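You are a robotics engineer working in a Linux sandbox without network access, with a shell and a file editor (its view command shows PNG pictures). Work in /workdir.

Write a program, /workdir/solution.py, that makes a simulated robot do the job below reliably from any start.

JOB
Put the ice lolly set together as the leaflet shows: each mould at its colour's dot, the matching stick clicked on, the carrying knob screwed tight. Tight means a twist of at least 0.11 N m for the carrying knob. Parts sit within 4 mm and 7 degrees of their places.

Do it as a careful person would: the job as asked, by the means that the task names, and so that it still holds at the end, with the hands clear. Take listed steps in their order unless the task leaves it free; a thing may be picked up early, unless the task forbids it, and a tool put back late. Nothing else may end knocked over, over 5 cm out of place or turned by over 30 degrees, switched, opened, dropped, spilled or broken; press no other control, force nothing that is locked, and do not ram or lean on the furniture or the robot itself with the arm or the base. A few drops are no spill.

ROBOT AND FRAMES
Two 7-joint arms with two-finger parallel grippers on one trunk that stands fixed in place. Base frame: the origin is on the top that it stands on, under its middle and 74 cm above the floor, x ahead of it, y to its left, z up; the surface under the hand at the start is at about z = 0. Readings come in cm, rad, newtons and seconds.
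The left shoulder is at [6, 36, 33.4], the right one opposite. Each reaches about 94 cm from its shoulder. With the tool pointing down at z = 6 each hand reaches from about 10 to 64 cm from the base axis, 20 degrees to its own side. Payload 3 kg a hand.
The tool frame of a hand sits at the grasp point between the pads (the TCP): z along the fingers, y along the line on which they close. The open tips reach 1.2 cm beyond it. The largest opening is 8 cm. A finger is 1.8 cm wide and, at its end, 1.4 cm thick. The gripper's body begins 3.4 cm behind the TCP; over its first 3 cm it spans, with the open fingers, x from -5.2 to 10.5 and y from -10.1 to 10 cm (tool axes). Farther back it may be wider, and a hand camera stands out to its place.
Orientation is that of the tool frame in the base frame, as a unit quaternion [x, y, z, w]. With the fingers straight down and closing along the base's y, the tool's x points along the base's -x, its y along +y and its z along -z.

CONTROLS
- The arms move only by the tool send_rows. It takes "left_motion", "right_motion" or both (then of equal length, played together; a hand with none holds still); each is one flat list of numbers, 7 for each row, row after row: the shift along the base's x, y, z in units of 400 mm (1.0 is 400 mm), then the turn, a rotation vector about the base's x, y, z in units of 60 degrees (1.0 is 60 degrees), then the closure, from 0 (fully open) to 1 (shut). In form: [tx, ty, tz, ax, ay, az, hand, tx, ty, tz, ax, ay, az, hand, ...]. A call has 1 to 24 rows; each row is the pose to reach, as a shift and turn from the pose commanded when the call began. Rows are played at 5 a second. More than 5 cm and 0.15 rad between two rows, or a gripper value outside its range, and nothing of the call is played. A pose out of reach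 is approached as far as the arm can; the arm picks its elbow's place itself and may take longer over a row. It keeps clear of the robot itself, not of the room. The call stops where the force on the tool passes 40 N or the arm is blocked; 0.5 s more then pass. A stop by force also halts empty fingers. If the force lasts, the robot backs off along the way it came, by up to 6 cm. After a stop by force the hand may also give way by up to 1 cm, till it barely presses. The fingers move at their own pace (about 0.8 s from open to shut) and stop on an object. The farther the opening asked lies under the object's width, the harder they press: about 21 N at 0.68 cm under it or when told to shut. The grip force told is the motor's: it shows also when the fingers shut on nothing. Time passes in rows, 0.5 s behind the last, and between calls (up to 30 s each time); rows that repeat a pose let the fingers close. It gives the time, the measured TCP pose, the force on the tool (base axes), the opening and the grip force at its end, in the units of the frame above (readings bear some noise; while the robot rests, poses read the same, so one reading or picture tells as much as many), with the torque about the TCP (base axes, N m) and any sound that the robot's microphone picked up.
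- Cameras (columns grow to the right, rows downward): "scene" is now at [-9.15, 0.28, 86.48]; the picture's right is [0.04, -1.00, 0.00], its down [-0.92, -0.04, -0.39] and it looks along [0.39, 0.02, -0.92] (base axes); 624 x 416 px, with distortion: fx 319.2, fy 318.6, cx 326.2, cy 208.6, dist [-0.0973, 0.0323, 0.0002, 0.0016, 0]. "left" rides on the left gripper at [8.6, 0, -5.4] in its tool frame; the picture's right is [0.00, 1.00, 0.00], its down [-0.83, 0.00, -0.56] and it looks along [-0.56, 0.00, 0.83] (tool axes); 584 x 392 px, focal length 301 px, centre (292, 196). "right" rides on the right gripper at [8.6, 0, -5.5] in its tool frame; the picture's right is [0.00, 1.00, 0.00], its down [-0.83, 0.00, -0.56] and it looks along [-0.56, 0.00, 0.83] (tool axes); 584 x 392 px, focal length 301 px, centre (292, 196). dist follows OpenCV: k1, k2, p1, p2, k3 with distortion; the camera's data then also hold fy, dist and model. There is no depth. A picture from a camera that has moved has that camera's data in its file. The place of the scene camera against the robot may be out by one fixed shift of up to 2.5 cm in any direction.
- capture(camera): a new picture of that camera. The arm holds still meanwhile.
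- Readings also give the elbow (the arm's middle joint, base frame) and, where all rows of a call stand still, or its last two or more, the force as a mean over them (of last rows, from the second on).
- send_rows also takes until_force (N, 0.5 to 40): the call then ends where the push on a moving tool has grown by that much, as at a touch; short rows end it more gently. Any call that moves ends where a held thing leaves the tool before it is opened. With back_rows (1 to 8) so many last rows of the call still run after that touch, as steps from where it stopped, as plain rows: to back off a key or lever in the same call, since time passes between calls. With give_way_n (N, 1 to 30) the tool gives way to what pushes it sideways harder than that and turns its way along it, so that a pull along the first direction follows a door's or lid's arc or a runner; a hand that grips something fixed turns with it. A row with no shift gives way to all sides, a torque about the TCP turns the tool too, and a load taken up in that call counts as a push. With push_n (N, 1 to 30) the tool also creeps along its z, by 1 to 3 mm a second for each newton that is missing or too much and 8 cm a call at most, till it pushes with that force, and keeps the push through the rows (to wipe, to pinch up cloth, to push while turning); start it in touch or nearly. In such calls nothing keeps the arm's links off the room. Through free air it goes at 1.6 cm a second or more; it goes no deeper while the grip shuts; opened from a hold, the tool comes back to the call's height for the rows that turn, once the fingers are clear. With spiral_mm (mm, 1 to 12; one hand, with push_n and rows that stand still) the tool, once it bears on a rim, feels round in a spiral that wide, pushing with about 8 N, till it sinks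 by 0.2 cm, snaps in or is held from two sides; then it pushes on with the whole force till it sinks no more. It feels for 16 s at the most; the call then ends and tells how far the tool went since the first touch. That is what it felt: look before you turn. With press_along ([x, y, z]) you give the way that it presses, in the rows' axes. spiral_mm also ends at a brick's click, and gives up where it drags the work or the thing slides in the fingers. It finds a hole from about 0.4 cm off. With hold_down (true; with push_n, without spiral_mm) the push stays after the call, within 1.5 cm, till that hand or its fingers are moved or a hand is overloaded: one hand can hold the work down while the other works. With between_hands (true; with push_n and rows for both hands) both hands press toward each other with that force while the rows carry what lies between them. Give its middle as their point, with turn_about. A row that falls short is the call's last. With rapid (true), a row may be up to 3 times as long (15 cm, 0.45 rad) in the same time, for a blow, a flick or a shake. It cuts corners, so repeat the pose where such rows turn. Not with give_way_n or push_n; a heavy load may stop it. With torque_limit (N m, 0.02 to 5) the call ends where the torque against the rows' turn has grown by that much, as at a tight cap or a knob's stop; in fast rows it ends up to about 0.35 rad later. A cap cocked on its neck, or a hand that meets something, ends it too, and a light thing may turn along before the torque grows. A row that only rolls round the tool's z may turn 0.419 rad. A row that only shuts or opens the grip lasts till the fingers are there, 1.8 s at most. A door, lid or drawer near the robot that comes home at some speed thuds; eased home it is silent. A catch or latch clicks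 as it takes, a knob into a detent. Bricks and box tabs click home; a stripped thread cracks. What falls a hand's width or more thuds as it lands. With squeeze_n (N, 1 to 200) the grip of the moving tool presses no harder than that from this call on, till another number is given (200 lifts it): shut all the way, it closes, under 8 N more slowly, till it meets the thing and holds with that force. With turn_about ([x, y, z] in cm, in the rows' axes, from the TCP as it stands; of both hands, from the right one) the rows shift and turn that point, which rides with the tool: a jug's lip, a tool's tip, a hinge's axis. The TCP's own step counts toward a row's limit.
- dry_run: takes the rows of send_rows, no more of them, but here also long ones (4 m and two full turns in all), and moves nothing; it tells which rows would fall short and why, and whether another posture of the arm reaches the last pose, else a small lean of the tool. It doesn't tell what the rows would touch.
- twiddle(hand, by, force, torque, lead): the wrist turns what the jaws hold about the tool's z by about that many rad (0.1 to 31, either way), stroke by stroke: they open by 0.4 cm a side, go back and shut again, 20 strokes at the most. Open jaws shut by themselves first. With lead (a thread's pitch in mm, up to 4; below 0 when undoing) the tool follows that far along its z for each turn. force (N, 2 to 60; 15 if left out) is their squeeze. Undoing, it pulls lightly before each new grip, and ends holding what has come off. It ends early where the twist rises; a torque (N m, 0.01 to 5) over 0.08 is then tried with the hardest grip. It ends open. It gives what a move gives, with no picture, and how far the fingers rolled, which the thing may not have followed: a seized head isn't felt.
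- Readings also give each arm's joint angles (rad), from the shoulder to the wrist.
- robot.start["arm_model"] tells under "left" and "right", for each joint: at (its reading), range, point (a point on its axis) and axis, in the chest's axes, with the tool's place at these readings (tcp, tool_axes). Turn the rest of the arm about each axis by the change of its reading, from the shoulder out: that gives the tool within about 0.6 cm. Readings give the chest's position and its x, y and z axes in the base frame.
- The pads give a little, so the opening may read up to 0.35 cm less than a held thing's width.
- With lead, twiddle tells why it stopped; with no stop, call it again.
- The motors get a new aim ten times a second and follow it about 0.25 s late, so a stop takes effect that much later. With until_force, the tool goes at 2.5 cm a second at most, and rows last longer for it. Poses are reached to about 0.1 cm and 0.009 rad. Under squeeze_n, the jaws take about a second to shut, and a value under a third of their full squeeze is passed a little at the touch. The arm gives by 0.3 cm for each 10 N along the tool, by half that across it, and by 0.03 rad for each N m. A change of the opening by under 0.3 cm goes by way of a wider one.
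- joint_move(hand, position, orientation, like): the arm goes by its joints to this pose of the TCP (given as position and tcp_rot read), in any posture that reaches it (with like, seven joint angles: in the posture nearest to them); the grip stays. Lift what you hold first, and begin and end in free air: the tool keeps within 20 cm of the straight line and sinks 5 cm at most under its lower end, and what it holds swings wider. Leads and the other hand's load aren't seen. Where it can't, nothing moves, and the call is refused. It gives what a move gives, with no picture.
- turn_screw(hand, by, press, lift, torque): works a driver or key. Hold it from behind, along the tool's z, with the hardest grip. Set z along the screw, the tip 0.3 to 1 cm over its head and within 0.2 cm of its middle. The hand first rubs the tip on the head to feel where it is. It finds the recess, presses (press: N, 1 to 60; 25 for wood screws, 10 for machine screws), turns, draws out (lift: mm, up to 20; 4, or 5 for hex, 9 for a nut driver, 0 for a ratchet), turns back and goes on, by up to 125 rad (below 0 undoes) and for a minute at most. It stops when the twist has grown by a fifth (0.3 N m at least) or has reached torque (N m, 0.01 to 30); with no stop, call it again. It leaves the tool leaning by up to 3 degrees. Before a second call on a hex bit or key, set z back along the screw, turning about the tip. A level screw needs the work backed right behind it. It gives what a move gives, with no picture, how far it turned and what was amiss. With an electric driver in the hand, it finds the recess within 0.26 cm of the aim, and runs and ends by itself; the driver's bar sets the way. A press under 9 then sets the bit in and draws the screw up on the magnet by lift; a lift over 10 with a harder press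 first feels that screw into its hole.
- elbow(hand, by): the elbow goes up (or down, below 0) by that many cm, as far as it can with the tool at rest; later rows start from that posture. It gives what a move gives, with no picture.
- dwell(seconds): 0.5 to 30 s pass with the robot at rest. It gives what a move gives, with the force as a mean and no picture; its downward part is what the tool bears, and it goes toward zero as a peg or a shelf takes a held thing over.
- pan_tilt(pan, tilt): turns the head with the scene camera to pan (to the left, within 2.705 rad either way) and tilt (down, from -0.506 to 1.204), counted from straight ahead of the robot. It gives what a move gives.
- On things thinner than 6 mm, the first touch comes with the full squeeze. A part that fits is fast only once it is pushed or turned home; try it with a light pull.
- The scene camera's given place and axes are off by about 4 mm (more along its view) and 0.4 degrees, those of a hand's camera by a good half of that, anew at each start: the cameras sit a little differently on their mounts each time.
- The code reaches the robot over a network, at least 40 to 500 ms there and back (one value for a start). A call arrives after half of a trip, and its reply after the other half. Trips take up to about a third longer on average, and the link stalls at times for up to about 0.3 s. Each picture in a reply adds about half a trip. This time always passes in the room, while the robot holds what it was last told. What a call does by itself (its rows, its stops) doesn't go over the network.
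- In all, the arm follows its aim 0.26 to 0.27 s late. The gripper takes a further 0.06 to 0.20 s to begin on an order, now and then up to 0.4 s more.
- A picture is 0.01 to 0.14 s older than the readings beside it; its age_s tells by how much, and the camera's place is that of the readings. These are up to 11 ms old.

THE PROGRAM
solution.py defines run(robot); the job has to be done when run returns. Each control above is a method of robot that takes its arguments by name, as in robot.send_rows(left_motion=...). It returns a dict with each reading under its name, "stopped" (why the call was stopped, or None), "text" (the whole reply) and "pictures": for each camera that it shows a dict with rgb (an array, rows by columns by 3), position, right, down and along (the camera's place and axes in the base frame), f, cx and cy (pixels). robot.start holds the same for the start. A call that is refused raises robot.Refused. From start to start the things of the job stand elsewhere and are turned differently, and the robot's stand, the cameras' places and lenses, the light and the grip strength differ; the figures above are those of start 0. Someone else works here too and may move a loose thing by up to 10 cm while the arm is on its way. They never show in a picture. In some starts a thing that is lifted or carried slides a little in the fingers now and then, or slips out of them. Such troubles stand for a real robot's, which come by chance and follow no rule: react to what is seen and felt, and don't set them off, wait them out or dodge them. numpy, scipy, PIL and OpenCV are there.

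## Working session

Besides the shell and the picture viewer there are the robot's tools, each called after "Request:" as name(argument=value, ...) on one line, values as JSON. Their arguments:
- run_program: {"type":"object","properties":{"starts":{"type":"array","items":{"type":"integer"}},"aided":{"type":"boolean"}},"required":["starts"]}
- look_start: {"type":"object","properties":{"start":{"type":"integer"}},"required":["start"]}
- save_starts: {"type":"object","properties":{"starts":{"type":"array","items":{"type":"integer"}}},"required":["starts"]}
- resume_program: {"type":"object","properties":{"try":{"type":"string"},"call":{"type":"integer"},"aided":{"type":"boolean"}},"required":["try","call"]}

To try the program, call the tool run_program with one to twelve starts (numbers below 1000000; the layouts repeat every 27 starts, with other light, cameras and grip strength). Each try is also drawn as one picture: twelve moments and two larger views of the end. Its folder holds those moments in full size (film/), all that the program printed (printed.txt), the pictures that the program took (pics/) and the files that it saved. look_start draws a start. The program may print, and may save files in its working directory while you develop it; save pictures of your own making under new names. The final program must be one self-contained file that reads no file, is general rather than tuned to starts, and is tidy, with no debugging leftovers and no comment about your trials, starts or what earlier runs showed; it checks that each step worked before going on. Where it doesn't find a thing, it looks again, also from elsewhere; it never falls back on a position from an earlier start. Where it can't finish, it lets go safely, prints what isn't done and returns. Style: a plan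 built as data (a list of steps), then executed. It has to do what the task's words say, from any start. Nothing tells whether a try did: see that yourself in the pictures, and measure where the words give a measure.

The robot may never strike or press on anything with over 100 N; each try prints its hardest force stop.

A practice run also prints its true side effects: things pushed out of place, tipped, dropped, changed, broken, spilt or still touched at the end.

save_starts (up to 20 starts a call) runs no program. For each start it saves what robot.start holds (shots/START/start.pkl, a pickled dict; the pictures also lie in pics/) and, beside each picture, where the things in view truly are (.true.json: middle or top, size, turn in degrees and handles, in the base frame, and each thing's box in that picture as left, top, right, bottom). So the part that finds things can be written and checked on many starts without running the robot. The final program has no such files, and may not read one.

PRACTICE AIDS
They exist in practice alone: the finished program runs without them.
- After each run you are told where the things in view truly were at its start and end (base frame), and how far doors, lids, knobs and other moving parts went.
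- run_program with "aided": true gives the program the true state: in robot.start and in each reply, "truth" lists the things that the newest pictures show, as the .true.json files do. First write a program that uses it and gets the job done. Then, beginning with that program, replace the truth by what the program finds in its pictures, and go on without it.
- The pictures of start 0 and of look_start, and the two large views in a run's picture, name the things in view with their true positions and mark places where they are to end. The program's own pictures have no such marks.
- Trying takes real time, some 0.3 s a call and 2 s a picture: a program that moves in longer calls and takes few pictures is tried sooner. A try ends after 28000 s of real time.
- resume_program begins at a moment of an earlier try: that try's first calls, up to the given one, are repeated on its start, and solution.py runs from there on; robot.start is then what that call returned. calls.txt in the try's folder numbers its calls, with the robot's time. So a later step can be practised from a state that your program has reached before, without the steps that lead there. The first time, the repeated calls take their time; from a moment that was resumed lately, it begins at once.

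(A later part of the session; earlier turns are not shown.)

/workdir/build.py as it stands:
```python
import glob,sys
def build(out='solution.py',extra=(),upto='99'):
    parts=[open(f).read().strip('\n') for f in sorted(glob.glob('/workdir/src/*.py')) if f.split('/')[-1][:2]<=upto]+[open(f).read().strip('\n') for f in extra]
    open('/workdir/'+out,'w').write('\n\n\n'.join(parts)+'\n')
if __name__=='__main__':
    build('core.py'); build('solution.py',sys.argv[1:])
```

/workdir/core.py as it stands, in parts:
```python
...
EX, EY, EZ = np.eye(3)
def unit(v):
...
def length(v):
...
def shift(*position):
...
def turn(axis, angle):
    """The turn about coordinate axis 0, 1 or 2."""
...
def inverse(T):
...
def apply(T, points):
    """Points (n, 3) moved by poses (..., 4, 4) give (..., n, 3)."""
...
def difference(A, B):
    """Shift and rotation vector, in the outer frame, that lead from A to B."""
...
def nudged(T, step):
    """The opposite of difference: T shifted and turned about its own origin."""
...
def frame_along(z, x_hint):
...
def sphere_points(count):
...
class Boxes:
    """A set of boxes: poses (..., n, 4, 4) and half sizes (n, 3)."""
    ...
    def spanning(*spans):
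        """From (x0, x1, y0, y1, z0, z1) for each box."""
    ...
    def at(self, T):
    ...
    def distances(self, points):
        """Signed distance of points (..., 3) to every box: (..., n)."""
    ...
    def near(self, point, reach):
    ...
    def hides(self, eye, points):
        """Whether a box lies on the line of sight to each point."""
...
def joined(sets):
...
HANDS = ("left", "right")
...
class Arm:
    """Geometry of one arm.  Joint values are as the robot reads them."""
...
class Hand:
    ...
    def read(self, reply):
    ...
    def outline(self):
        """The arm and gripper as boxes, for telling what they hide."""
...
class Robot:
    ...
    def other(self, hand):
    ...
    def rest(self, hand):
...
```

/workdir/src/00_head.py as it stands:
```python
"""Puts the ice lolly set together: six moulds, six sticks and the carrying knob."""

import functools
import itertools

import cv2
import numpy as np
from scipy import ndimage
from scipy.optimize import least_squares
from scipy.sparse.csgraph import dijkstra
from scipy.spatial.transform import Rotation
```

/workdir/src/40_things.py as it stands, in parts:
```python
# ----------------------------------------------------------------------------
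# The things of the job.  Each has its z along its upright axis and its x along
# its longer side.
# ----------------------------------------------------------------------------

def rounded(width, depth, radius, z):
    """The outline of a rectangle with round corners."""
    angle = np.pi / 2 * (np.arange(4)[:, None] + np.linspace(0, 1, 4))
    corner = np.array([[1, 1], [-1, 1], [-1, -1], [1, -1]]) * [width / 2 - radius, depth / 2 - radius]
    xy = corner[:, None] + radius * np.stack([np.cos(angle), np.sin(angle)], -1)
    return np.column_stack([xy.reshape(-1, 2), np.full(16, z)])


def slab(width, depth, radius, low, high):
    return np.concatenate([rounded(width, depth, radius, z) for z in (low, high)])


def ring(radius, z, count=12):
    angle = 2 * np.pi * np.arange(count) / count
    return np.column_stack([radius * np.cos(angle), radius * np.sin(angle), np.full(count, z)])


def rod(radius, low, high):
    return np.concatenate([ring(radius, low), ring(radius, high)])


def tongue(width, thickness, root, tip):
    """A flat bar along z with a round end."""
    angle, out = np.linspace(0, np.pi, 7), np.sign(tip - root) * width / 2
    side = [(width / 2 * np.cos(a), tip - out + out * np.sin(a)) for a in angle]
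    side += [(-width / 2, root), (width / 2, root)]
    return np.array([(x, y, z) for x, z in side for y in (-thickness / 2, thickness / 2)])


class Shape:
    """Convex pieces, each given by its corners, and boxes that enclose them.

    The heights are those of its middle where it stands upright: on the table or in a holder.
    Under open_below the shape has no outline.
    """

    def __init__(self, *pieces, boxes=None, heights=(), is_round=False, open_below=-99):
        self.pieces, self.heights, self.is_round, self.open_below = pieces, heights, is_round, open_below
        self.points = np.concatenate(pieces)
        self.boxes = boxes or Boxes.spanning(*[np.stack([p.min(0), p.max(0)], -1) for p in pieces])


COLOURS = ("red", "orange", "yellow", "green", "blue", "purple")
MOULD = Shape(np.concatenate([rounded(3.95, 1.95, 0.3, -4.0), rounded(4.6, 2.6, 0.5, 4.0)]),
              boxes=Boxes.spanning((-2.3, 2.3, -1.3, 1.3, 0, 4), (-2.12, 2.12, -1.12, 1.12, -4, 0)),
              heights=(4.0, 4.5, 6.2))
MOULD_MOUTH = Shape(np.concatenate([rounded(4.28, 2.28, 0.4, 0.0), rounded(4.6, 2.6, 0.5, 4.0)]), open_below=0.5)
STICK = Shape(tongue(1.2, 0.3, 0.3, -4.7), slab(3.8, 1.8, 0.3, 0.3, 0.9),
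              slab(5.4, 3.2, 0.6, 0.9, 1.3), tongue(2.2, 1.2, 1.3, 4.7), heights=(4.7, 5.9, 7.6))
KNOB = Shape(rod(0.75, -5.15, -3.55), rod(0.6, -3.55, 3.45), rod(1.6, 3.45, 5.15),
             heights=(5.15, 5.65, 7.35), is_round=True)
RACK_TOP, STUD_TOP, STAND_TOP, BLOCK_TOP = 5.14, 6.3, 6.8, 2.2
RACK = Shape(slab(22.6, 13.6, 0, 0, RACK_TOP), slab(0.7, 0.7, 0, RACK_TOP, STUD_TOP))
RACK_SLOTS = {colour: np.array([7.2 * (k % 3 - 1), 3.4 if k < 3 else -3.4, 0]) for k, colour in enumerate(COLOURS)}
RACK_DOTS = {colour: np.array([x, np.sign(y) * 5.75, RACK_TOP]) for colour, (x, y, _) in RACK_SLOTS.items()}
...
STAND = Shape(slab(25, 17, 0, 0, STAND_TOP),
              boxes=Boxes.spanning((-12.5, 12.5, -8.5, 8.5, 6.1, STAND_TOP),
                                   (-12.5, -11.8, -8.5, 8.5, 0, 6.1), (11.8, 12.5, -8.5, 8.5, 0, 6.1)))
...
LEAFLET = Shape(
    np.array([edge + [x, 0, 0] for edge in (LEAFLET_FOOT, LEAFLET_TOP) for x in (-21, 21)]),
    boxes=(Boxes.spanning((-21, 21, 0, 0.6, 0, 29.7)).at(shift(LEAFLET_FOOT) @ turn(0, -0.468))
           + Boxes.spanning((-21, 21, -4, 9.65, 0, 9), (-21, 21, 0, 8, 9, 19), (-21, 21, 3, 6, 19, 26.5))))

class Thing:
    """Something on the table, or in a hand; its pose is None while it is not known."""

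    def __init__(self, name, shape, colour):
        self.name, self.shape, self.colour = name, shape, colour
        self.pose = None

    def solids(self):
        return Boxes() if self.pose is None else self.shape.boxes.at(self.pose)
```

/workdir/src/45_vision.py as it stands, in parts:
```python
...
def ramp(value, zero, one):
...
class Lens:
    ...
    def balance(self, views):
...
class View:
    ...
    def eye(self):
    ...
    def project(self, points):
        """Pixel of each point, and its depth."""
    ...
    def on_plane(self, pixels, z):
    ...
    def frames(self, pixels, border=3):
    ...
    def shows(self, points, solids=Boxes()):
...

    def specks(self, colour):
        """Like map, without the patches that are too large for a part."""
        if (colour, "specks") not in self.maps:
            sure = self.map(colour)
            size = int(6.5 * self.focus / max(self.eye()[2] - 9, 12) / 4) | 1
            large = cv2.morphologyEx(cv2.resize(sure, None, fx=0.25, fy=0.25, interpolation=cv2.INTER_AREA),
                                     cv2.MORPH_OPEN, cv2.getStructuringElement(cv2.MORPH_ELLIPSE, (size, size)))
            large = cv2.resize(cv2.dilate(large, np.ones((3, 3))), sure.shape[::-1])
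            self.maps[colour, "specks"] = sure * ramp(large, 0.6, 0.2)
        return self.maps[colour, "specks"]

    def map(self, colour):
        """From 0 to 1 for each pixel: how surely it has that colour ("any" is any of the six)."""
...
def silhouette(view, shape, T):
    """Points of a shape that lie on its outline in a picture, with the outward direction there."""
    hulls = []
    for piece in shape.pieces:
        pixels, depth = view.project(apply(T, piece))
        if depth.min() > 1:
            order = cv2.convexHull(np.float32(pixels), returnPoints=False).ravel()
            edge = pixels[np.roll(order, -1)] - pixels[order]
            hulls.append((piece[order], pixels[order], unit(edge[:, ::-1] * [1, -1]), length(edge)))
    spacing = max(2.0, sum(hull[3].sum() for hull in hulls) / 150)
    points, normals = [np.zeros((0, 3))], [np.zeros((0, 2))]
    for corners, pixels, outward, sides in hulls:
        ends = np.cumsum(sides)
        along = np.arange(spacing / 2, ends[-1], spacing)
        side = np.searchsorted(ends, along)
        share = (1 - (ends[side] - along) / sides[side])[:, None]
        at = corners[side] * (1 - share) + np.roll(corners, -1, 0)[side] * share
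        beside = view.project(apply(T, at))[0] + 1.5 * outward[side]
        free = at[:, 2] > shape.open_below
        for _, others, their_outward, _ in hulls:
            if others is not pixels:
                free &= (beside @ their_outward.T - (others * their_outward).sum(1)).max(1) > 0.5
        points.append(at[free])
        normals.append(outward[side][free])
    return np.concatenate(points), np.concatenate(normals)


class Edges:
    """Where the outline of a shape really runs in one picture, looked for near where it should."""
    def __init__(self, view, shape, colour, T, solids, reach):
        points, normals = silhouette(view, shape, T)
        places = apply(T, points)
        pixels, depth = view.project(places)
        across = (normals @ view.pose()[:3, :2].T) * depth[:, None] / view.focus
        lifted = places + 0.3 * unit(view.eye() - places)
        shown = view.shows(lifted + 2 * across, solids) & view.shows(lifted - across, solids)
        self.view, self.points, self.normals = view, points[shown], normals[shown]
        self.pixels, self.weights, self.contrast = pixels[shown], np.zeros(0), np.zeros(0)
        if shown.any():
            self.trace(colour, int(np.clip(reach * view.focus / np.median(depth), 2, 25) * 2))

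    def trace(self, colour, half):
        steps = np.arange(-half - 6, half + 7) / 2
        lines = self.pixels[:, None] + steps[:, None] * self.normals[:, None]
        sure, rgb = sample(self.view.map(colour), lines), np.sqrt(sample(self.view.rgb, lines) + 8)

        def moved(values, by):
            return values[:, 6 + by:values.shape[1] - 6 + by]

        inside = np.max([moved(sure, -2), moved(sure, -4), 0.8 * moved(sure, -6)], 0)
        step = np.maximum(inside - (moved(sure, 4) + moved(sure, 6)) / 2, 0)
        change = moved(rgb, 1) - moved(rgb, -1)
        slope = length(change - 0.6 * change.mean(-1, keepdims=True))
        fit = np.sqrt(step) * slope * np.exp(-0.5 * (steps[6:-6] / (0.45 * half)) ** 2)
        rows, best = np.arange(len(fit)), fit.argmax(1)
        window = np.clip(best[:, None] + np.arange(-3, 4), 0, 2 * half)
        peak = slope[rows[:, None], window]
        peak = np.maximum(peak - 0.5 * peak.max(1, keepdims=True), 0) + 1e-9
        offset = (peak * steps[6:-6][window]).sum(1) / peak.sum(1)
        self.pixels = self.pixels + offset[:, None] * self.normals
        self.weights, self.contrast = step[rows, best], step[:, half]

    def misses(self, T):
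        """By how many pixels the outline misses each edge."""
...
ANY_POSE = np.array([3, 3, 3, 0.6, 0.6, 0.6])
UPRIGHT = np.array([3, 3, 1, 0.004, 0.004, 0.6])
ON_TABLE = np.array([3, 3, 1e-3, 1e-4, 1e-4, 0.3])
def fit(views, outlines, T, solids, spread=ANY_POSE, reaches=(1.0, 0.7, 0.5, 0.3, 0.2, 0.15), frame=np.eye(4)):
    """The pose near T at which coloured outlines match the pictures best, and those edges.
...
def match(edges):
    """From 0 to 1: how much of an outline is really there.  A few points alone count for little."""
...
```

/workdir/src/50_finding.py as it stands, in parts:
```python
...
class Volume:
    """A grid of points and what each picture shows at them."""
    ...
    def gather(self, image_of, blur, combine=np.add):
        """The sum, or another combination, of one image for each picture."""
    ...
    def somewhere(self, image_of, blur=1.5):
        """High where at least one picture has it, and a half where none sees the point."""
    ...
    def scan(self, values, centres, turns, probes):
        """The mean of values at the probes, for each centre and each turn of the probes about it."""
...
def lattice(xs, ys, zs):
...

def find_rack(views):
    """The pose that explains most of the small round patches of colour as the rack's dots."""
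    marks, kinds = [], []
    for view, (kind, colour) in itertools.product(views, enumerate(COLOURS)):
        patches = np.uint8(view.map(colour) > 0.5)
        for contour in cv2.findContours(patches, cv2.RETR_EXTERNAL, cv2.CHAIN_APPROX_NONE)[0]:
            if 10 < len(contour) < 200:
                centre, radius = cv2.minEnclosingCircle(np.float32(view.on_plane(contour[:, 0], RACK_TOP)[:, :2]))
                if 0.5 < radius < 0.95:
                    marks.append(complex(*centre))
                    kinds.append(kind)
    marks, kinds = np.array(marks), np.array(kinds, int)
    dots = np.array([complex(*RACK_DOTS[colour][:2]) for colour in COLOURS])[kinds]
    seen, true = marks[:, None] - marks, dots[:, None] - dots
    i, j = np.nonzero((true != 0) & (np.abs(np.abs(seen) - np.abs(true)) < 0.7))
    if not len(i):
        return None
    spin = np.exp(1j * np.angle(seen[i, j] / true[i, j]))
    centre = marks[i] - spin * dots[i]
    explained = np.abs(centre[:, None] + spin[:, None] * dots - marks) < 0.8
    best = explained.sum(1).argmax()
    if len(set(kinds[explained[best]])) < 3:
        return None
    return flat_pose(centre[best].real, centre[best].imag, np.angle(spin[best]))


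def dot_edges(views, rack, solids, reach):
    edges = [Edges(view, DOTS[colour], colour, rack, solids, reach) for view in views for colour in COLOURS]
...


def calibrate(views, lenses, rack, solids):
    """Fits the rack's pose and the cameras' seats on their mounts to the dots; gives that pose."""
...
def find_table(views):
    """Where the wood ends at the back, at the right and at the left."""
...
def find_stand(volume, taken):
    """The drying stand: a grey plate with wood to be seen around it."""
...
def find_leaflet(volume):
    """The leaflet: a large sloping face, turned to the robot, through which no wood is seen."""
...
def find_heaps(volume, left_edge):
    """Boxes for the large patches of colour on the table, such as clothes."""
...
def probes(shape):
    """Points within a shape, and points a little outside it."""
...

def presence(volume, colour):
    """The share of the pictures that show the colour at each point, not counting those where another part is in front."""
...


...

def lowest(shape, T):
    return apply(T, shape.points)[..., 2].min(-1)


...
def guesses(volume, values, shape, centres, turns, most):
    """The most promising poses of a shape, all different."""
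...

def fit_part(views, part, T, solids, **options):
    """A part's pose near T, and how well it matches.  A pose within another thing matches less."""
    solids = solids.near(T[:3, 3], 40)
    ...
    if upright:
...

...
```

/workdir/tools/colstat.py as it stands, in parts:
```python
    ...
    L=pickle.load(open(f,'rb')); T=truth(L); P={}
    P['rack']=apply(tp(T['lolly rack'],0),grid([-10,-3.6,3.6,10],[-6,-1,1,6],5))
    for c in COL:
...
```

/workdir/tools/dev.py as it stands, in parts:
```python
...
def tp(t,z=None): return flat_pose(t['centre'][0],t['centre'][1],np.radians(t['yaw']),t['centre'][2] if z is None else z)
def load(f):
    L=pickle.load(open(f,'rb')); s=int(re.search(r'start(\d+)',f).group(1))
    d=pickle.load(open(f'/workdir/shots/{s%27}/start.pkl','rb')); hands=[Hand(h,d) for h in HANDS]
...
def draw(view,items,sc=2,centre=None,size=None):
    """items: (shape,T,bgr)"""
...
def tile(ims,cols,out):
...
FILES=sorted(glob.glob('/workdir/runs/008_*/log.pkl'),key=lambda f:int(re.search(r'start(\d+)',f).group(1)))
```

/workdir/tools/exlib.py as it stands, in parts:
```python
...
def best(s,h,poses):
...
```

View /workdir/view/a.png

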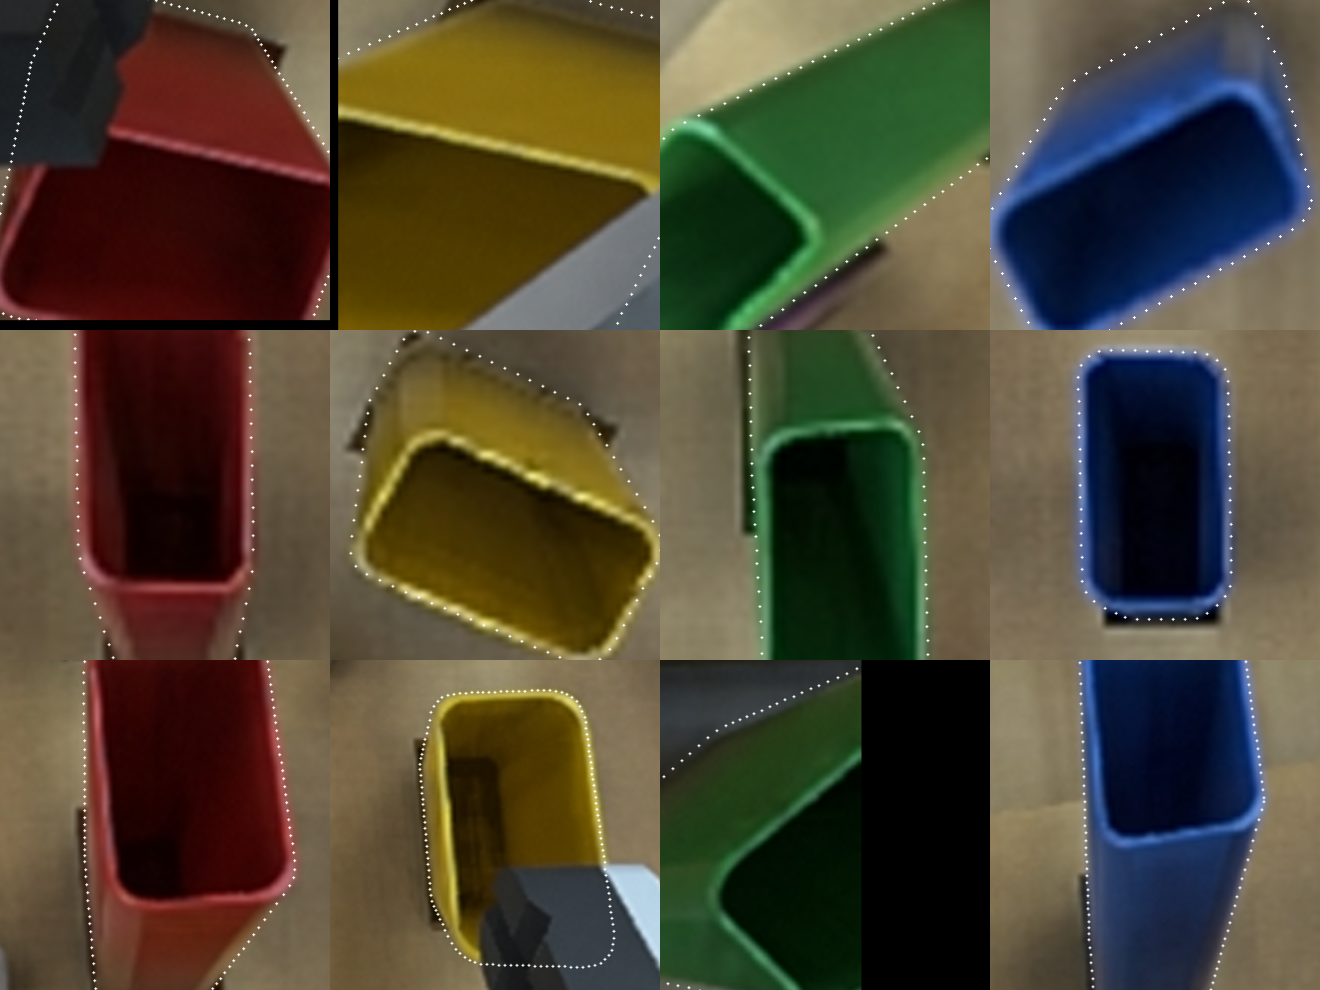

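```bash
cd /workdir && python - <<'E'
import re
def sub(f,a,b,cnt=1):
    s=open(f).read(); assert a in s,(f,a); open(f,'w').write(s.replace(a,b,cnt))
f='src/40_things.py'
sub(f,'''    Under open_below the shape has no outline.
''','''    A hole is the outline of an opening that faces up.
''')
sub(f,"is_round=False, open_below=-99):","is_round=False, is_hole=False):")
sub(f,"self.is_round, self.open_below = pieces, heights, is_round, open_below","self.is_round, self.is_hole = pieces, heights, is_round, is_hole")
sub(f,"MOULD_MOUTH = Shape(np.concatenate([rounded(4.28, 2.28, 0.4, 0.0), rounded(4.6, 2.6, 0.5, 4.0)]), open_below=0.5)","MOUTH = Shape(rounded(4.3, 2.3, 0.45, 4.0), is_hole=True)")
f='src/45_vision.py'
sub(f,"free = at[:, 2] > shape.open_below","free = np.full(len(at), not shape.is_hole or unit(view.eye() - T[:3, 3]) @ T[:3, 2] > 0.4)")
sub(f,"self.trace(colour, int(","self.trace(colour, shape.is_hole, int(")
sub(f,"def trace(self, colour, half):","def trace(self, colour, is_hole, half):")
sub(f,'''        step = np.maximum(inside - (moved(sure, 4) + moved(sure, 6)) / 2, 0)
        change = moved(rgb, 1) - moved(rgb, -1)
        slope = length(change - 0.6 * change.mean(-1, keepdims=True))
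''','''        if is_hole:
            vivid = np.ptp(rgb ** 2, axis=-1) + 5
            step = inside * ramp(np.maximum(moved(vivid, 1), moved(vivid, 2)) / moved(vivid, -4), 1.0, 1.25)
            slope = np.maximum(moved(vivid, 1) - moved(vivid, -1), 0)
        else:
            step = np.maximum(inside - (moved(sure, 4) + moved(sure, 6)) / 2, 0)
            change = moved(rgb, 1) - moved(rgb, -1)
            slope = length(change - 0.6 * change.mean(-1, keepdims=True))
''')
E
./py build.py; cat > /tmp/m2.py <<'E'
from dev import *
E=[];E1=[];Q=[]
for f in FILES:
    V,lens,Tr,d,hands=load(f); F=pickle.load(open(f[:-7]+'found.pkl','rb'))
    for h in HANDS: lens[h].offset,lens[h].gains=F['off'][h]
    for c in COLOURS:
        t=Tr[c+' lolly mould']; T0=tp(t)
        oth=joined(MOULD.boxes.at(tp(Tr[o+' lolly mould'])) for o in COLOURS if o!=c)
        vs=sorted([v for v in V if v.shows(T0[None,:3,3])[0]],key=lambda v:length(v.eye()-T0[:3,3]))[:6]
        T1=nudged(T0,[.3,-.2,-.3,0,0,.08])
        T,e=fit(vs,[(MOUTH,c)],T1,oth,UPRIGHT,(.5,.3,.2,.15)); dd=difference(T0,T)
        m=np.concatenate([x.misses(T) for x in e]); w=np.concatenate([x.weights for x in e])
        E.append([*dd[:3],np.degrees(dd[5]),match(e),np.average(np.clip(m,-1,1),weights=w)])
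        for v in vs[:2]:
            if v.shows(apply(T0,MOUTH.points),oth).all():
                T2,e=fit([v],[(MOUTH,c)],nudged(T0,[.2,-.15,0,0,0,.04]),oth,ON_TABLE,(.5,.3,.2,.15)); dd=difference(T0,T2); E1.append([*dd[:2],np.degrees(dd[5]),match(e),length(v.eye()-T0[:3,3])])
E=np.array(E);E1=np.array(E1); np.set_printoptions(precision=2,suppress=True)
print(E.mean(0),E.std(0),np.abs(E).max(0),E[:,4].min()); print(E.reshape(-1,6,6).mean(0))
print(E1.mean(0),E1.std(0),np.abs(E1).max(0),E1[:,3].min(),len(E1))
E
./py /tmp/m2.py
```

```text
[ 0.06  0.01 -0.18  0.78  0.57  0.61] [0.1  0.09 0.23 1.99 0.08 0.15] [0.42 0.24 0.94 7.66 0.74 0.83] 0.393023161598332
[[ 0.04  0.03 -0.15 -0.14  0.66  0.64]
 [ 0.05  0.02 -0.49  0.03  0.57  0.68]
 [ 0.03  0.   -0.09 -0.12  0.58  0.61]
 [ 0.1   0.   -0.07  1.6   0.57  0.59]
 [ 0.02  0.02 -0.18  1.63  0.51  0.63]
 [ 0.13 -0.02 -0.08  1.68  0.55  0.49]]
[ 0.06 -0.    0.78  0.41 38.8 ] [0.11 0.09 2.82 0.09 3.79] [ 0.41  0.26 10.92  0.8  44.64] 0.2783502126351381 112
```

```bash
cd /workdir && python - <<'E'
def sub(f,a,b,cnt=1):
    s=open(f).read(); assert a in s,(f,a); open(f,'w').write(s.replace(a,b,cnt))
sub('src/40_things.py',"rounded(4.3, 2.3, 0.45, 4.0)","rounded(4.48, 2.48, 0.5, 4.0)")
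sub('src/45_vision.py','''            vivid = np.ptp(rgb ** 2, axis=-1) + 5
            step = inside * ramp(np.maximum(moved(vivid, 1), moved(vivid, 2)) / moved(vivid, -4), 1.0, 1.25)
            slope = np.maximum(moved(vivid, 1) - moved(vivid, -1), 0)
''','''            vivid = np.ptp(rgb ** 2, axis=-1) + 5
            step = inside * ramp(moved(vivid, 0) / moved(vivid, -6), 1.0, 1.25)
            slope = np.maximum(moved(vivid, 0) - np.maximum(moved(vivid, -4), (moved(vivid, -4) + moved(vivid, 4)) / 2), 0)
''')
E
./py build.py;./py /tmp/m2.py
cat > /tmp/m3.py <<'E'
from dev import *
f=FILES[0]
V,lens,Tr,d,hands=load(f); F=pickle.load(open(f[:-7]+'found.pkl','rb'))
for h in HANDS: lens[h].offset,lens[h].gains=F['off'][h]
ims=[]
for c in ('green','blue','purple','orange'):
    t=Tr[c+' lolly mould']; T0=tp(t)
    vs=sorted([v for v in V if v.shows(T0[None,:3,3])[0]],key=lambda v:length(v.eye()-T0[:3,3]))[:4]
    for v in vs:
        e=Edges(v,MOUTH,c,T0,Boxes(),.3); sc=5; cen=apply(T0,[[0,0,4]])[0]
        im=draw(v,[(MOUTH,T0,(255,255,255))],sc,cen,260); o=v.project(cen)[0]*sc-130
        for p,w in zip(e.pixels,e.weights): cv2.circle(im,tuple(((p+.5)*sc-o).astype(int).tolist()),1,(0,0,255) if w>.5 else (0,0,0),-1)
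        ims.append(im)
tile(ims,4,'view/a.png')
E
./py /tmp/m3.py
```

```text
[ 0.04  0.04 -0.25  0.13  0.59  0.52] [0.06 0.06 0.13 0.96 0.07 0.12] [0.24 0.24 0.57 3.87 0.74 0.73] 0.43974319422189057
[[ 0.03  0.03 -0.22 -0.11  0.68  0.4 ]
 [ 0.04  0.04 -0.4   0.1   0.58  0.5 ]
 [ 0.03  0.02 -0.22  0.04  0.58  0.46]
 [ 0.05  0.02 -0.12  0.12  0.59  0.59]
 [ 0.03  0.1  -0.31  0.31  0.53  0.63]
 [ 0.09  0.04 -0.21  0.3   0.56  0.57]]
[ 0.03  0.01  0.75  0.45 38.8 ] [0.12 0.07 2.3  0.08 3.79] [ 0.29  0.2   7.18  0.71 44.64] 0.2541221437000093 112
```

View /workdir/view/a.png

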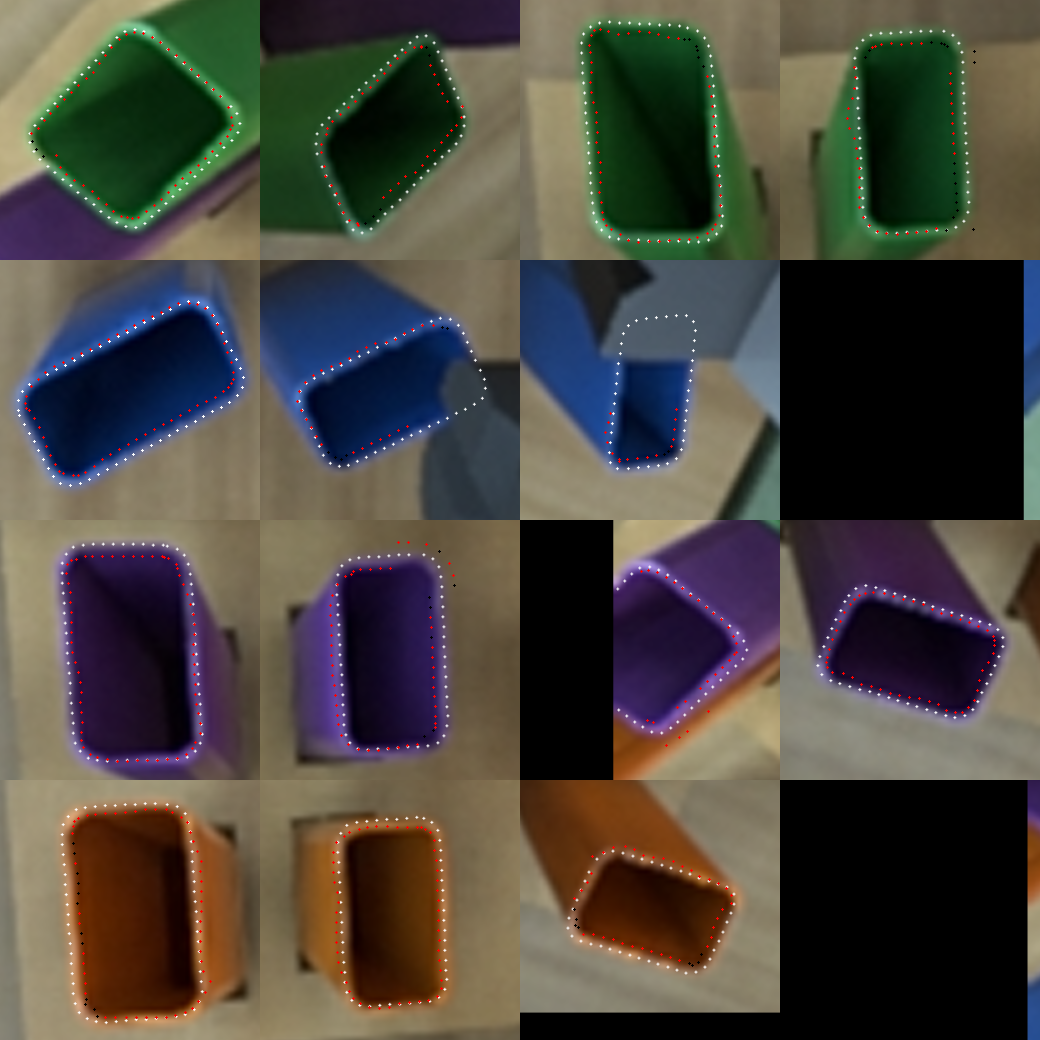

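```bash
cd /workdir && python - <<'E'
def sub(f,a,b,cnt=1):
    s=open(f).read(); assert a in s,(f,a); open(f,'w').write(s.replace(a,b,cnt))
sub('src/40_things.py',"rounded(4.48, 2.48, 0.5, 4.0)","rounded(4.3, 2.3, 0.42, 4.0)")
sub('src/45_vision.py','''            vivid = np.ptp(rgb ** 2, axis=-1) + 5
            step = inside * ramp(moved(vivid, 0) / moved(vivid, -6), 1.0, 1.25)
            slope = np.maximum(moved(vivid, 0) - np.maximum(moved(vivid, -4), (moved(vivid, -4) + moved(vivid, 4)) / 2), 0)
''','''            light = np.log(rgb ** 2 @ [0.3, 0.59, 0.11])
            step = inside * ramp(moved(light, 2) - moved(light, -3), 0, 0.25)
            slope = np.maximum(moved(light, 1) - moved(light, -1), 0)
''')
E
./py build.py;./py /tmp/m2.py;./py /tmp/m3.py
```

```text
[ 0.01 -0.    0.04  0.09  0.87  0.31] [0.05 0.03 0.05 1.3  0.05 0.14] [ 0.2   0.07  0.24 10.31  0.94  0.61] 0.5757286851656331
[[ 0.    0.    0.04 -0.06  0.9   0.27]
 [ 0.02  0.01  0.    0.09  0.81  0.34]
 [ 0.01  0.    0.03 -0.02  0.87  0.34]
 [ 0.03 -0.    0.07  0.91  0.87  0.31]
 [ 0.   -0.01  0.02 -0.12  0.88  0.27]
 [ 0.   -0.01  0.06 -0.28  0.9   0.32]]
[ 0.01  0.01  0.03  0.68 38.8 ] [0.06 0.05 0.54 0.04 3.79] [ 0.14  0.14  1.85  0.82 44.64] 0.5377569630359992 112
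```

View /workdir/view/a.png

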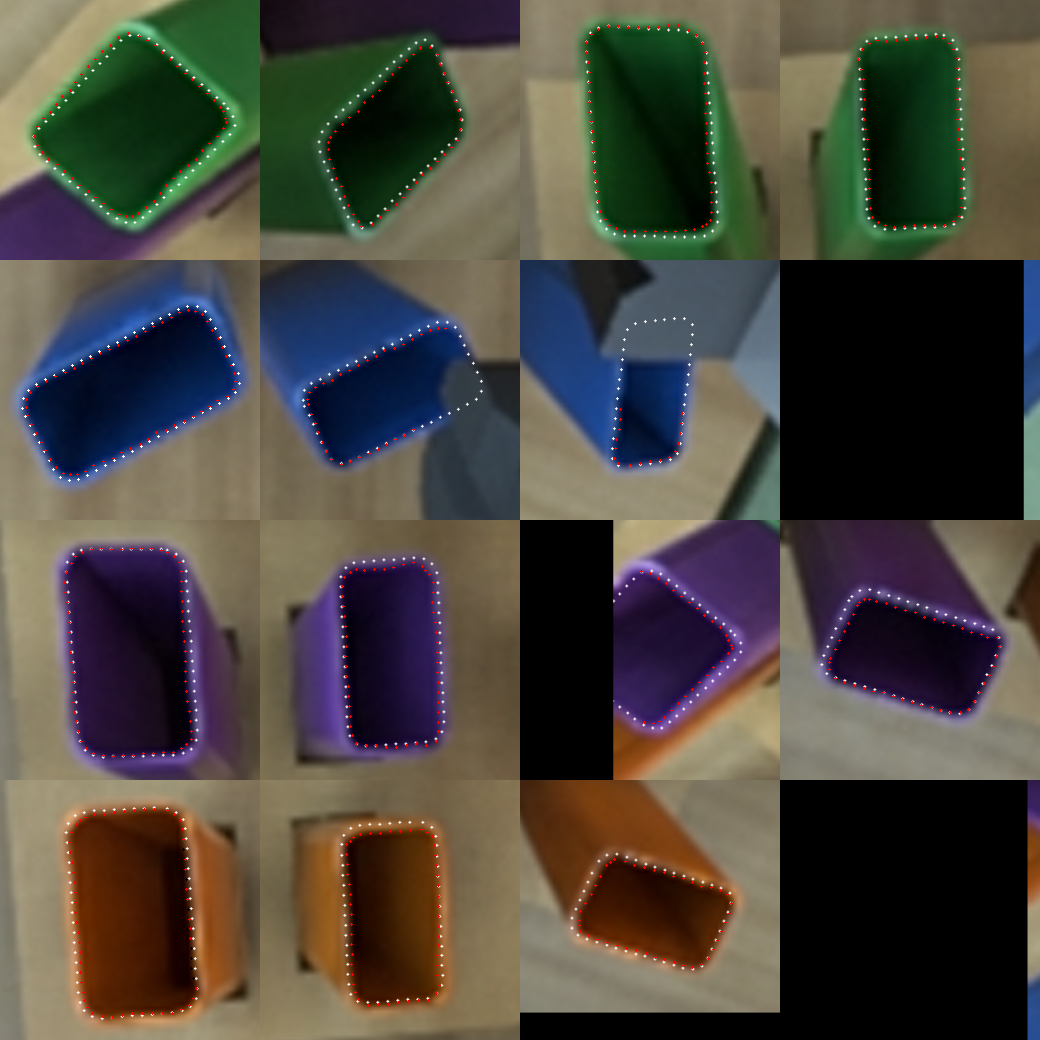

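```bash
cd /workdir && python - <<'E'
import re
def sub(f,a,b,cnt=1):
    s=open(f).read(); assert a in s,(f,a); open(f,'w').write(s.replace(a,b,cnt))
def cut(f,a,b,new):
    s=open(f).read(); i=s.index(a); j=s.index(b,i) if b else len(s); open(f,'w').write(s[:i]+new+s[j:])
sub('src/00_head.py',"from scipy.optimize import least_squares\n","")
f='src/40_things.py'
sub(f,"rounded(4.3, 2.3, 0.42, 4.0)","rounded(4.26, 2.26, 0.4, 4.0)")
cut(f,"class Thing:",None,'''class Thing:
    """Something on the table.  Its pose is None while it is in a hand or its place is not known."""

    def __init__(self, name, shape, colour="white"):
        self.name, self.shape, self.colour = name, shape, colour
        self.pose = None

    def solids(self):
        return Boxes() if self.pose is None else self.shape.boxes.at(self.pose)


class Part(Thing):
    """A thing that belongs on the rack, at seat in the rack's frame."""

    def __init__(self, name, shape, colour, seat):
        super().__init__(name, shape, colour)
        self.seat, self.is_set = seat, False
        self.match, self.views, self.failed_grips = 0.0, [], []

    def forget(self):
        self.pose, self.match, self.views, self.is_set = None, 0.0, [], False

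    def outlines(self):
        return [(shape, self.colour) for shape in ((MOULD, MOUTH) if self.shape is MOULD else (self.shape,))]
''')
f='src/45_vision.py'
sub(f,'''    def specks(self, colour):''','''    def covered(self, solids):
        """1 where something stands before the table's top."""
        rows, columns = np.mgrid[2:self.rgb.shape[0]:4, 2:self.rgb.shape[1]:4]
        hidden = solids.hides(self.eye(), self.on_plane(np.column_stack([columns.ravel(), rows.ravel()]), 0.1))
        return cv2.resize(cv2.dilate(np.float32(hidden.reshape(rows.shape)), np.ones((3, 3))), self.rgb.shape[1::-1])

    def specks(self, colour):''')
f='src/50_finding.py'
cut(f,"def find_rack(views):","def dot_edges",'''def find_rack(views):
    """The rack: a white plate with wood around it and a dot of each colour at its place."""
    top = Volume(views, (-8, -48, RACK_TOP), (70, 48, RACK_TOP + 0.1), 0.3)
    white = top.somewhere(lambda view: view.map("white"), 0.7)
    wood = top.somewhere(lambda view: view.map("wood"), 0.7)
    centres = top.points[40:-40:2, 40:-40:2][white[40:-40:2, 40:-40:2] > 0.4]
    if not len(centres):
        return None
    turns = turn(2, np.radians(np.arange(0, 360, 4)))
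    scores = (top.scan(white - wood, centres, turns, lattice((-10.4, -3.6, 3.6, 10.4), (-5.9, 0, 5.9), [0]))
              + top.scan(wood, centres, turns, lattice((-12.4, 12.4), (-5, 0, 5), [0])))
    dots = 0
    for colour in COLOURS:
        share = top.gather(lambda view: view.map(colour), 0.7) / (top.count + 1)
        dots = dots + top.scan(np.minimum(share, 0.5) / 3, centres, turns, RACK_DOTS[colour][None] * [1, 1, 0])
    centre, which = np.unravel_index((scores + 3 * dots).argmax(), scores.shape)
    return shift(centres[centre] * [1, 1, 0]) @ turns[which] if dots[centre, which] > 0.4 else None


''')
cut(f,"def presence(","def lowest(",'''def presence(volume, colour, solids):
    """The share of the pictures that show a colour at each point.

    Those that cannot tell count less: another part is in front or, for white, no wood is behind.
    """
    if colour == "white":
        unclear = {view: view.covered(solids) for view in volume.views}
    else:
        unclear = {view: np.maximum(view.map("any") - view.map(colour), 0) for view in volume.views}
    hits = volume.gather(lambda view: view.specks(colour) * (1 - unclear[view]), 0.7)
    return (hits + 0.1) / (volume.count - 0.7 * volume.gather(unclear.get, 0.7) + 0.4)


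def sightings(volume, agreement, most=3):
    """The places where the pictures agree best."""
    strength = ndimage.gaussian_filter(agreement ** 3 * (volume.count > 1), 1.2 / volume.step, mode="constant")
    places, least = [], max(0.006, 0.1 * strength.max())
    while len(places) < most and strength.max() > least:
        places.append(volume.points.reshape(-1, 3)[strength.argmax()])
        strength[length((volume.points - places[-1]) * [1, 1, 0.5]) < 5.5] = 0
    return places


''')
cut(f,"def fit_part(",None,'''def fit_part(views, part, T, solids, reaches=(0.8, 0.5, 0.3, 0.2, 0.15)):
    """A part's pose near T, and how well it matches.  A pose within another thing matches less."""
    solids, found = solids.near(T[:3, 3], 40), []
    if T[2, 2] > 0.9995:
        found.append(fit(views, part.outlines()[-1:], T, solids, UPRIGHT, reaches) + (0.0,))
        T, reaches = found[0][0], reaches[1:]
    found.append(fit(views, part.outlines(), T, solids, ANY_POSE, reaches) + (0.03 * len(found),))
    T, edges, _ = max(found, key=lambda one: match(one[1]) - one[2])
    points = apply(T, probes(part.shape)[0])
    if T[2, 2] > 0.97:
        points = points[points[:, 2] > T[2, 3] + 1.2]
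    within = (solids.distances(points).min(-1, initial=9) < -0.15).mean()
    return T, match(edges) - within - 0.3 * max(0, -0.3 - lowest(part.shape, T))


def find_part(views, part, place, solids, upright):
    """The best pose of a part near a place, upright or lying anyhow; its match; the views used."""
    steps, count = np.arange(-3, 3.1), 1 if part.shape.is_round else 6
    if upright:
        turns, most = turn(2, np.arange(2 * count) * np.pi / (2 * count)), 1
        offsets = lattice(steps * 0.7, steps * 0.7, part.shape.heights)
    else:
        turns = frame_along(sphere_points(130), EX)[:, None] @ turn(2, np.arange(count) * np.pi / count)
        turns, most = turns.reshape(-1, 4, 4), 8
        offsets = lattice(steps, steps, np.arange(1.3, 6.5) + max(0, place[2] - 7))
    views = sorted((view for view in views if view.frames(view.project(place)[0], -10)),
                   key=lambda view: length(view.eye() - place))[:6]
    volume = Volume(views, (*place[:2] - 9, -1), (*place[:2] + 9, 17), 0.45, solids.near(place, 12))
    values = presence(volume, part.colour, solids) ** 1.5
    poses = guesses(volume, values, part.shape, place * [1, 1, 0] + offsets, turns, most)
    if len(poses) > 3:
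        rough = [fit_part(views, part, T, solids, (1.2, 0.8, 0.5)) for T in poses]
        poses = [T for T, _ in sorted(rough, key=lambda one: -one[1])[:3]]
    return max((fit_part(views, part, T, solids) + (views,) for T in poses), key=lambda one: one[1])
''')
open('src/55_scene.py','w').write('''# ----------------------------------------------------------------------------
# What is known of the room.
# ----------------------------------------------------------------------------

HEAD = Boxes.spanning((-5.3, 5.3, -5.3, 5.3, 0, 8), (-11, 7.5, -3, 3, 7, 12), (-12, 2.2, -2.5, 2.5, 10, 95))
UNSEEN = Boxes.spanning((16, 100, -100, 100, 0, 27))
GOOD_MATCH, POOR_MATCH = 0.6, 0.3


class Scene:
    def __init__(self, start):
        self.rack, self.stand, self.leaflet = Thing("rack", RACK), Thing("stand", STAND), Thing("leaflet", LEAFLET)
        parts = [Part(f"{colour} {kind}", shape, colour, shift(RACK_SLOTS[colour] + height * EZ))
                 for kind, shape, height in (("mould", MOULD, 4.5), ("stick", STICK, 7.6)) for colour in COLOURS]
        self.parts = {part.name: part for part in parts + [Part("knob", KNOB, "white", shift(0, 0, 10.15))]}
        self.head = HEAD.at(turn(2, start["head pan, tilt"][0]))
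        self.feet = joined(Arm(start["arm_model"][name], start["chest position"]).foot for name in HANDS)
        self.back, self.right, self.left = 66.0, -52.8, 50.0
        self.heaps, self.unseen = Boxes(), UNSEEN

    def furniture(self):
        """The table, the walls with the window's sill and handle, and all that is not a part."""
        back, right = self.back + 0.8, self.right - 0.5
        room = Boxes.spanning((-100, 100, -100, 100, -10, 0), (back, 110, -100, 100, 0, 200),
                              (-100, 100, -110, right, 0, 200), (back - 6.5, back, -100, 100, 17, 25),
                              (back - 7, back, -100, 100, 52, 72))
        return room + self.head + self.heaps + joined(thing.solids() for thing in (self.rack, self.stand, self.leaflet))

    def solids(self, without=()):
        return self.furniture() + self.unseen + joined(
            part.solids() for part in self.parts.values() if part not in without)

    def move_rack(self, T):
        for part in self.parts.values():
            if part.is_set:
                part.pose = T @ inverse(self.rack.pose) @ part.pose
        self.rack.pose = T

    def find_furniture(self, views):
        self.back, self.right, self.left = find_table(views)
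        volume = Volume(views, (-5, -80, 0), (85, 80, 20), 1.0)
        self.leaflet.pose = find_leaflet(volume)
        self.stand.pose = find_stand(volume, self.rack.solids() + self.leaflet.solids() + self.feet)
        self.heaps, self.unseen = find_heaps(volume, self.left), Boxes()

    def find_parts(self, views, wanted):
        """Looks for upright parts first, since they hide and explain much of the rest."""
        fixed = self.furniture() + self.feet
        volume = Volume(views, (-8, self.right, 0.5), (self.back, self.left + 12, 13), 1.0, fixed[1:])
        free = fixed.distances(volume.points).min(-1) > 0.3
        agreement = {colour: presence(volume, colour, fixed) * free for colour in {part.colour for part in wanted}}
        for upright in (True, False):
            for part in wanted:
                twins = joined(other.solids() for other in self.parts.values()
                               if other is not part and other.colour == part.colour and other.match > GOOD_MATCH)
                apart_from_twins = twins.distances(volume.points).min(-1, initial=9) > 1.5
                for place in sightings(volume, agreement[part.colour] * apart_from_twins):
                    if part.match < GOOD_MATCH + 0.08:
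                        self.find_near(views, part, place, upright)

    def find_near(self, views, part, place, upright):
        doubtful = [other for other in self.parts.values() if other is part or other.match < GOOD_MATCH]
        found = find_part(views, part, place, self.solids(doubtful), upright)
        if found[1] > max(part.match, POOR_MATCH):
            part.pose, part.match, part.views = found
''')
E
cat > tools/testfind.py <<'E'
from dev import *
from multiprocessing import Pool
cv2.setNumThreads(1)
def tname(p): return 'carrying knob' if p.name=='knob' else p.name.replace(' ',' lolly ')
def one(f):
    V,lens,Tr,d,hands=load(f); S=[v for v in V if v.tag=='survey']; t=time.time(); A=[v for v in V if v.tag in('survey','rack')]
    if 'all' in sys.argv: A=V
    for h in HANDS: lens[h].balance([v for v in S if v.cam==h])
    sc=Scene(d); R=find_rack(S); e=difference(R,tp(Tr['lolly rack'],0)); out=[f' rack {e[[0,1,5]].round(2)} t{time.time()-t:.0f}']
    sc.rack.pose=calibrate([v for v in V if v.tag in('survey','rack')],list(lens.values()),R,Boxes())
    sc.find_furniture(S); sc.find_parts(A,list(sc.parts.values())); res={}
    for p in sc.parts.values():
        T=p.pose; q=p.match; tr=Tr[tname(p)]; res[p.name]=(T,q)
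        if T is None: out.append(f'\n    {p.name} NONE'); continue
        e=T[:3,3]-tr['centre']; tilt=np.degrees(np.arccos(T[2,2])); yaw=(np.degrees(np.arctan2(T[1,0],T[0,0]))-tr['yaw']+90)%180-90
        bad=length(e)>.3 or abs(tilt-tr['tilt'])>5 or q<.6 or (tr['tilt']<5 and p.shape is not KNOB and abs(yaw)>4)
        if bad: out.append(f"\n    {p.name} q{q:.2f} e{e.round(2)} tilt {tilt:.0f}/{tr['tilt']} yaw {yaw:.0f}")
        p.views=[]
    pickle.dump(dict(res=res,rack=sc.rack.pose,leaf=sc.leaflet.pose,stand=sc.stand.pose,heaps=(sc.heaps.T,sc.heaps.half),table=(sc.back,sc.right,sc.left),off={h:(lens[h].offset,lens[h].gains) for h in HANDS}),open(f[:-7]+'found.pkl','wb'))
    return f[18:26]+' t%.0f '%(time.time()-t)+''.join(out)
if __name__=='__main__':
    fs=[f for f in FILES if not any(a.isdigit() for a in sys.argv) or re.search(r'start(\d+)',f).group(1) in sys.argv]
    for o in Pool(2).imap(one,fs): print(o,flush=True)
E
./py build.py; ./py tools/testfind.py
```

```text
start0/l t25  rack [ 0.3  -0.4   0.02] t1
    blue mould q0.85 e[-0.02  0.29 -0.18] tilt 4/0 yaw 0
start1/l t23  rack [0.2  0.   0.02] t1
start2/l t27  rack [ 0.2  -0.4   0.02] t1
start6/l t25  rack [-0.2   0.    0.02] t1
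    red stick q0.51 e[0.02 0.04 0.04] tilt 75/76 yaw 3
start9/l t29  rack [ 0.1  -0.4   0.03] t1
start11/ t32  rack [-0.1  -0.1   0.03] t1
start14/ t27  rack [-0.1   0.    0.02] t1
start15/ t24  rack [-0.4  -0.2   0.02] t1
    yellow stick q0.59 e[ 0.09  0.04 -0.03] tilt 3/0 yaw 4
start17/ t37  rack [ 0.1  -0.4  -0.02] t1
start19/ t33  rack [-0.4  -0.1   0.02] t1
start23/ t33  rack [-0.3   0.1  -0.03] t1
    yellow stick q0.60 e[-0.03  0.05 -0.04] tilt 3/0 yaw 4
start24/ t28  rack [-0.2  -0.2  -0.05] t1
```

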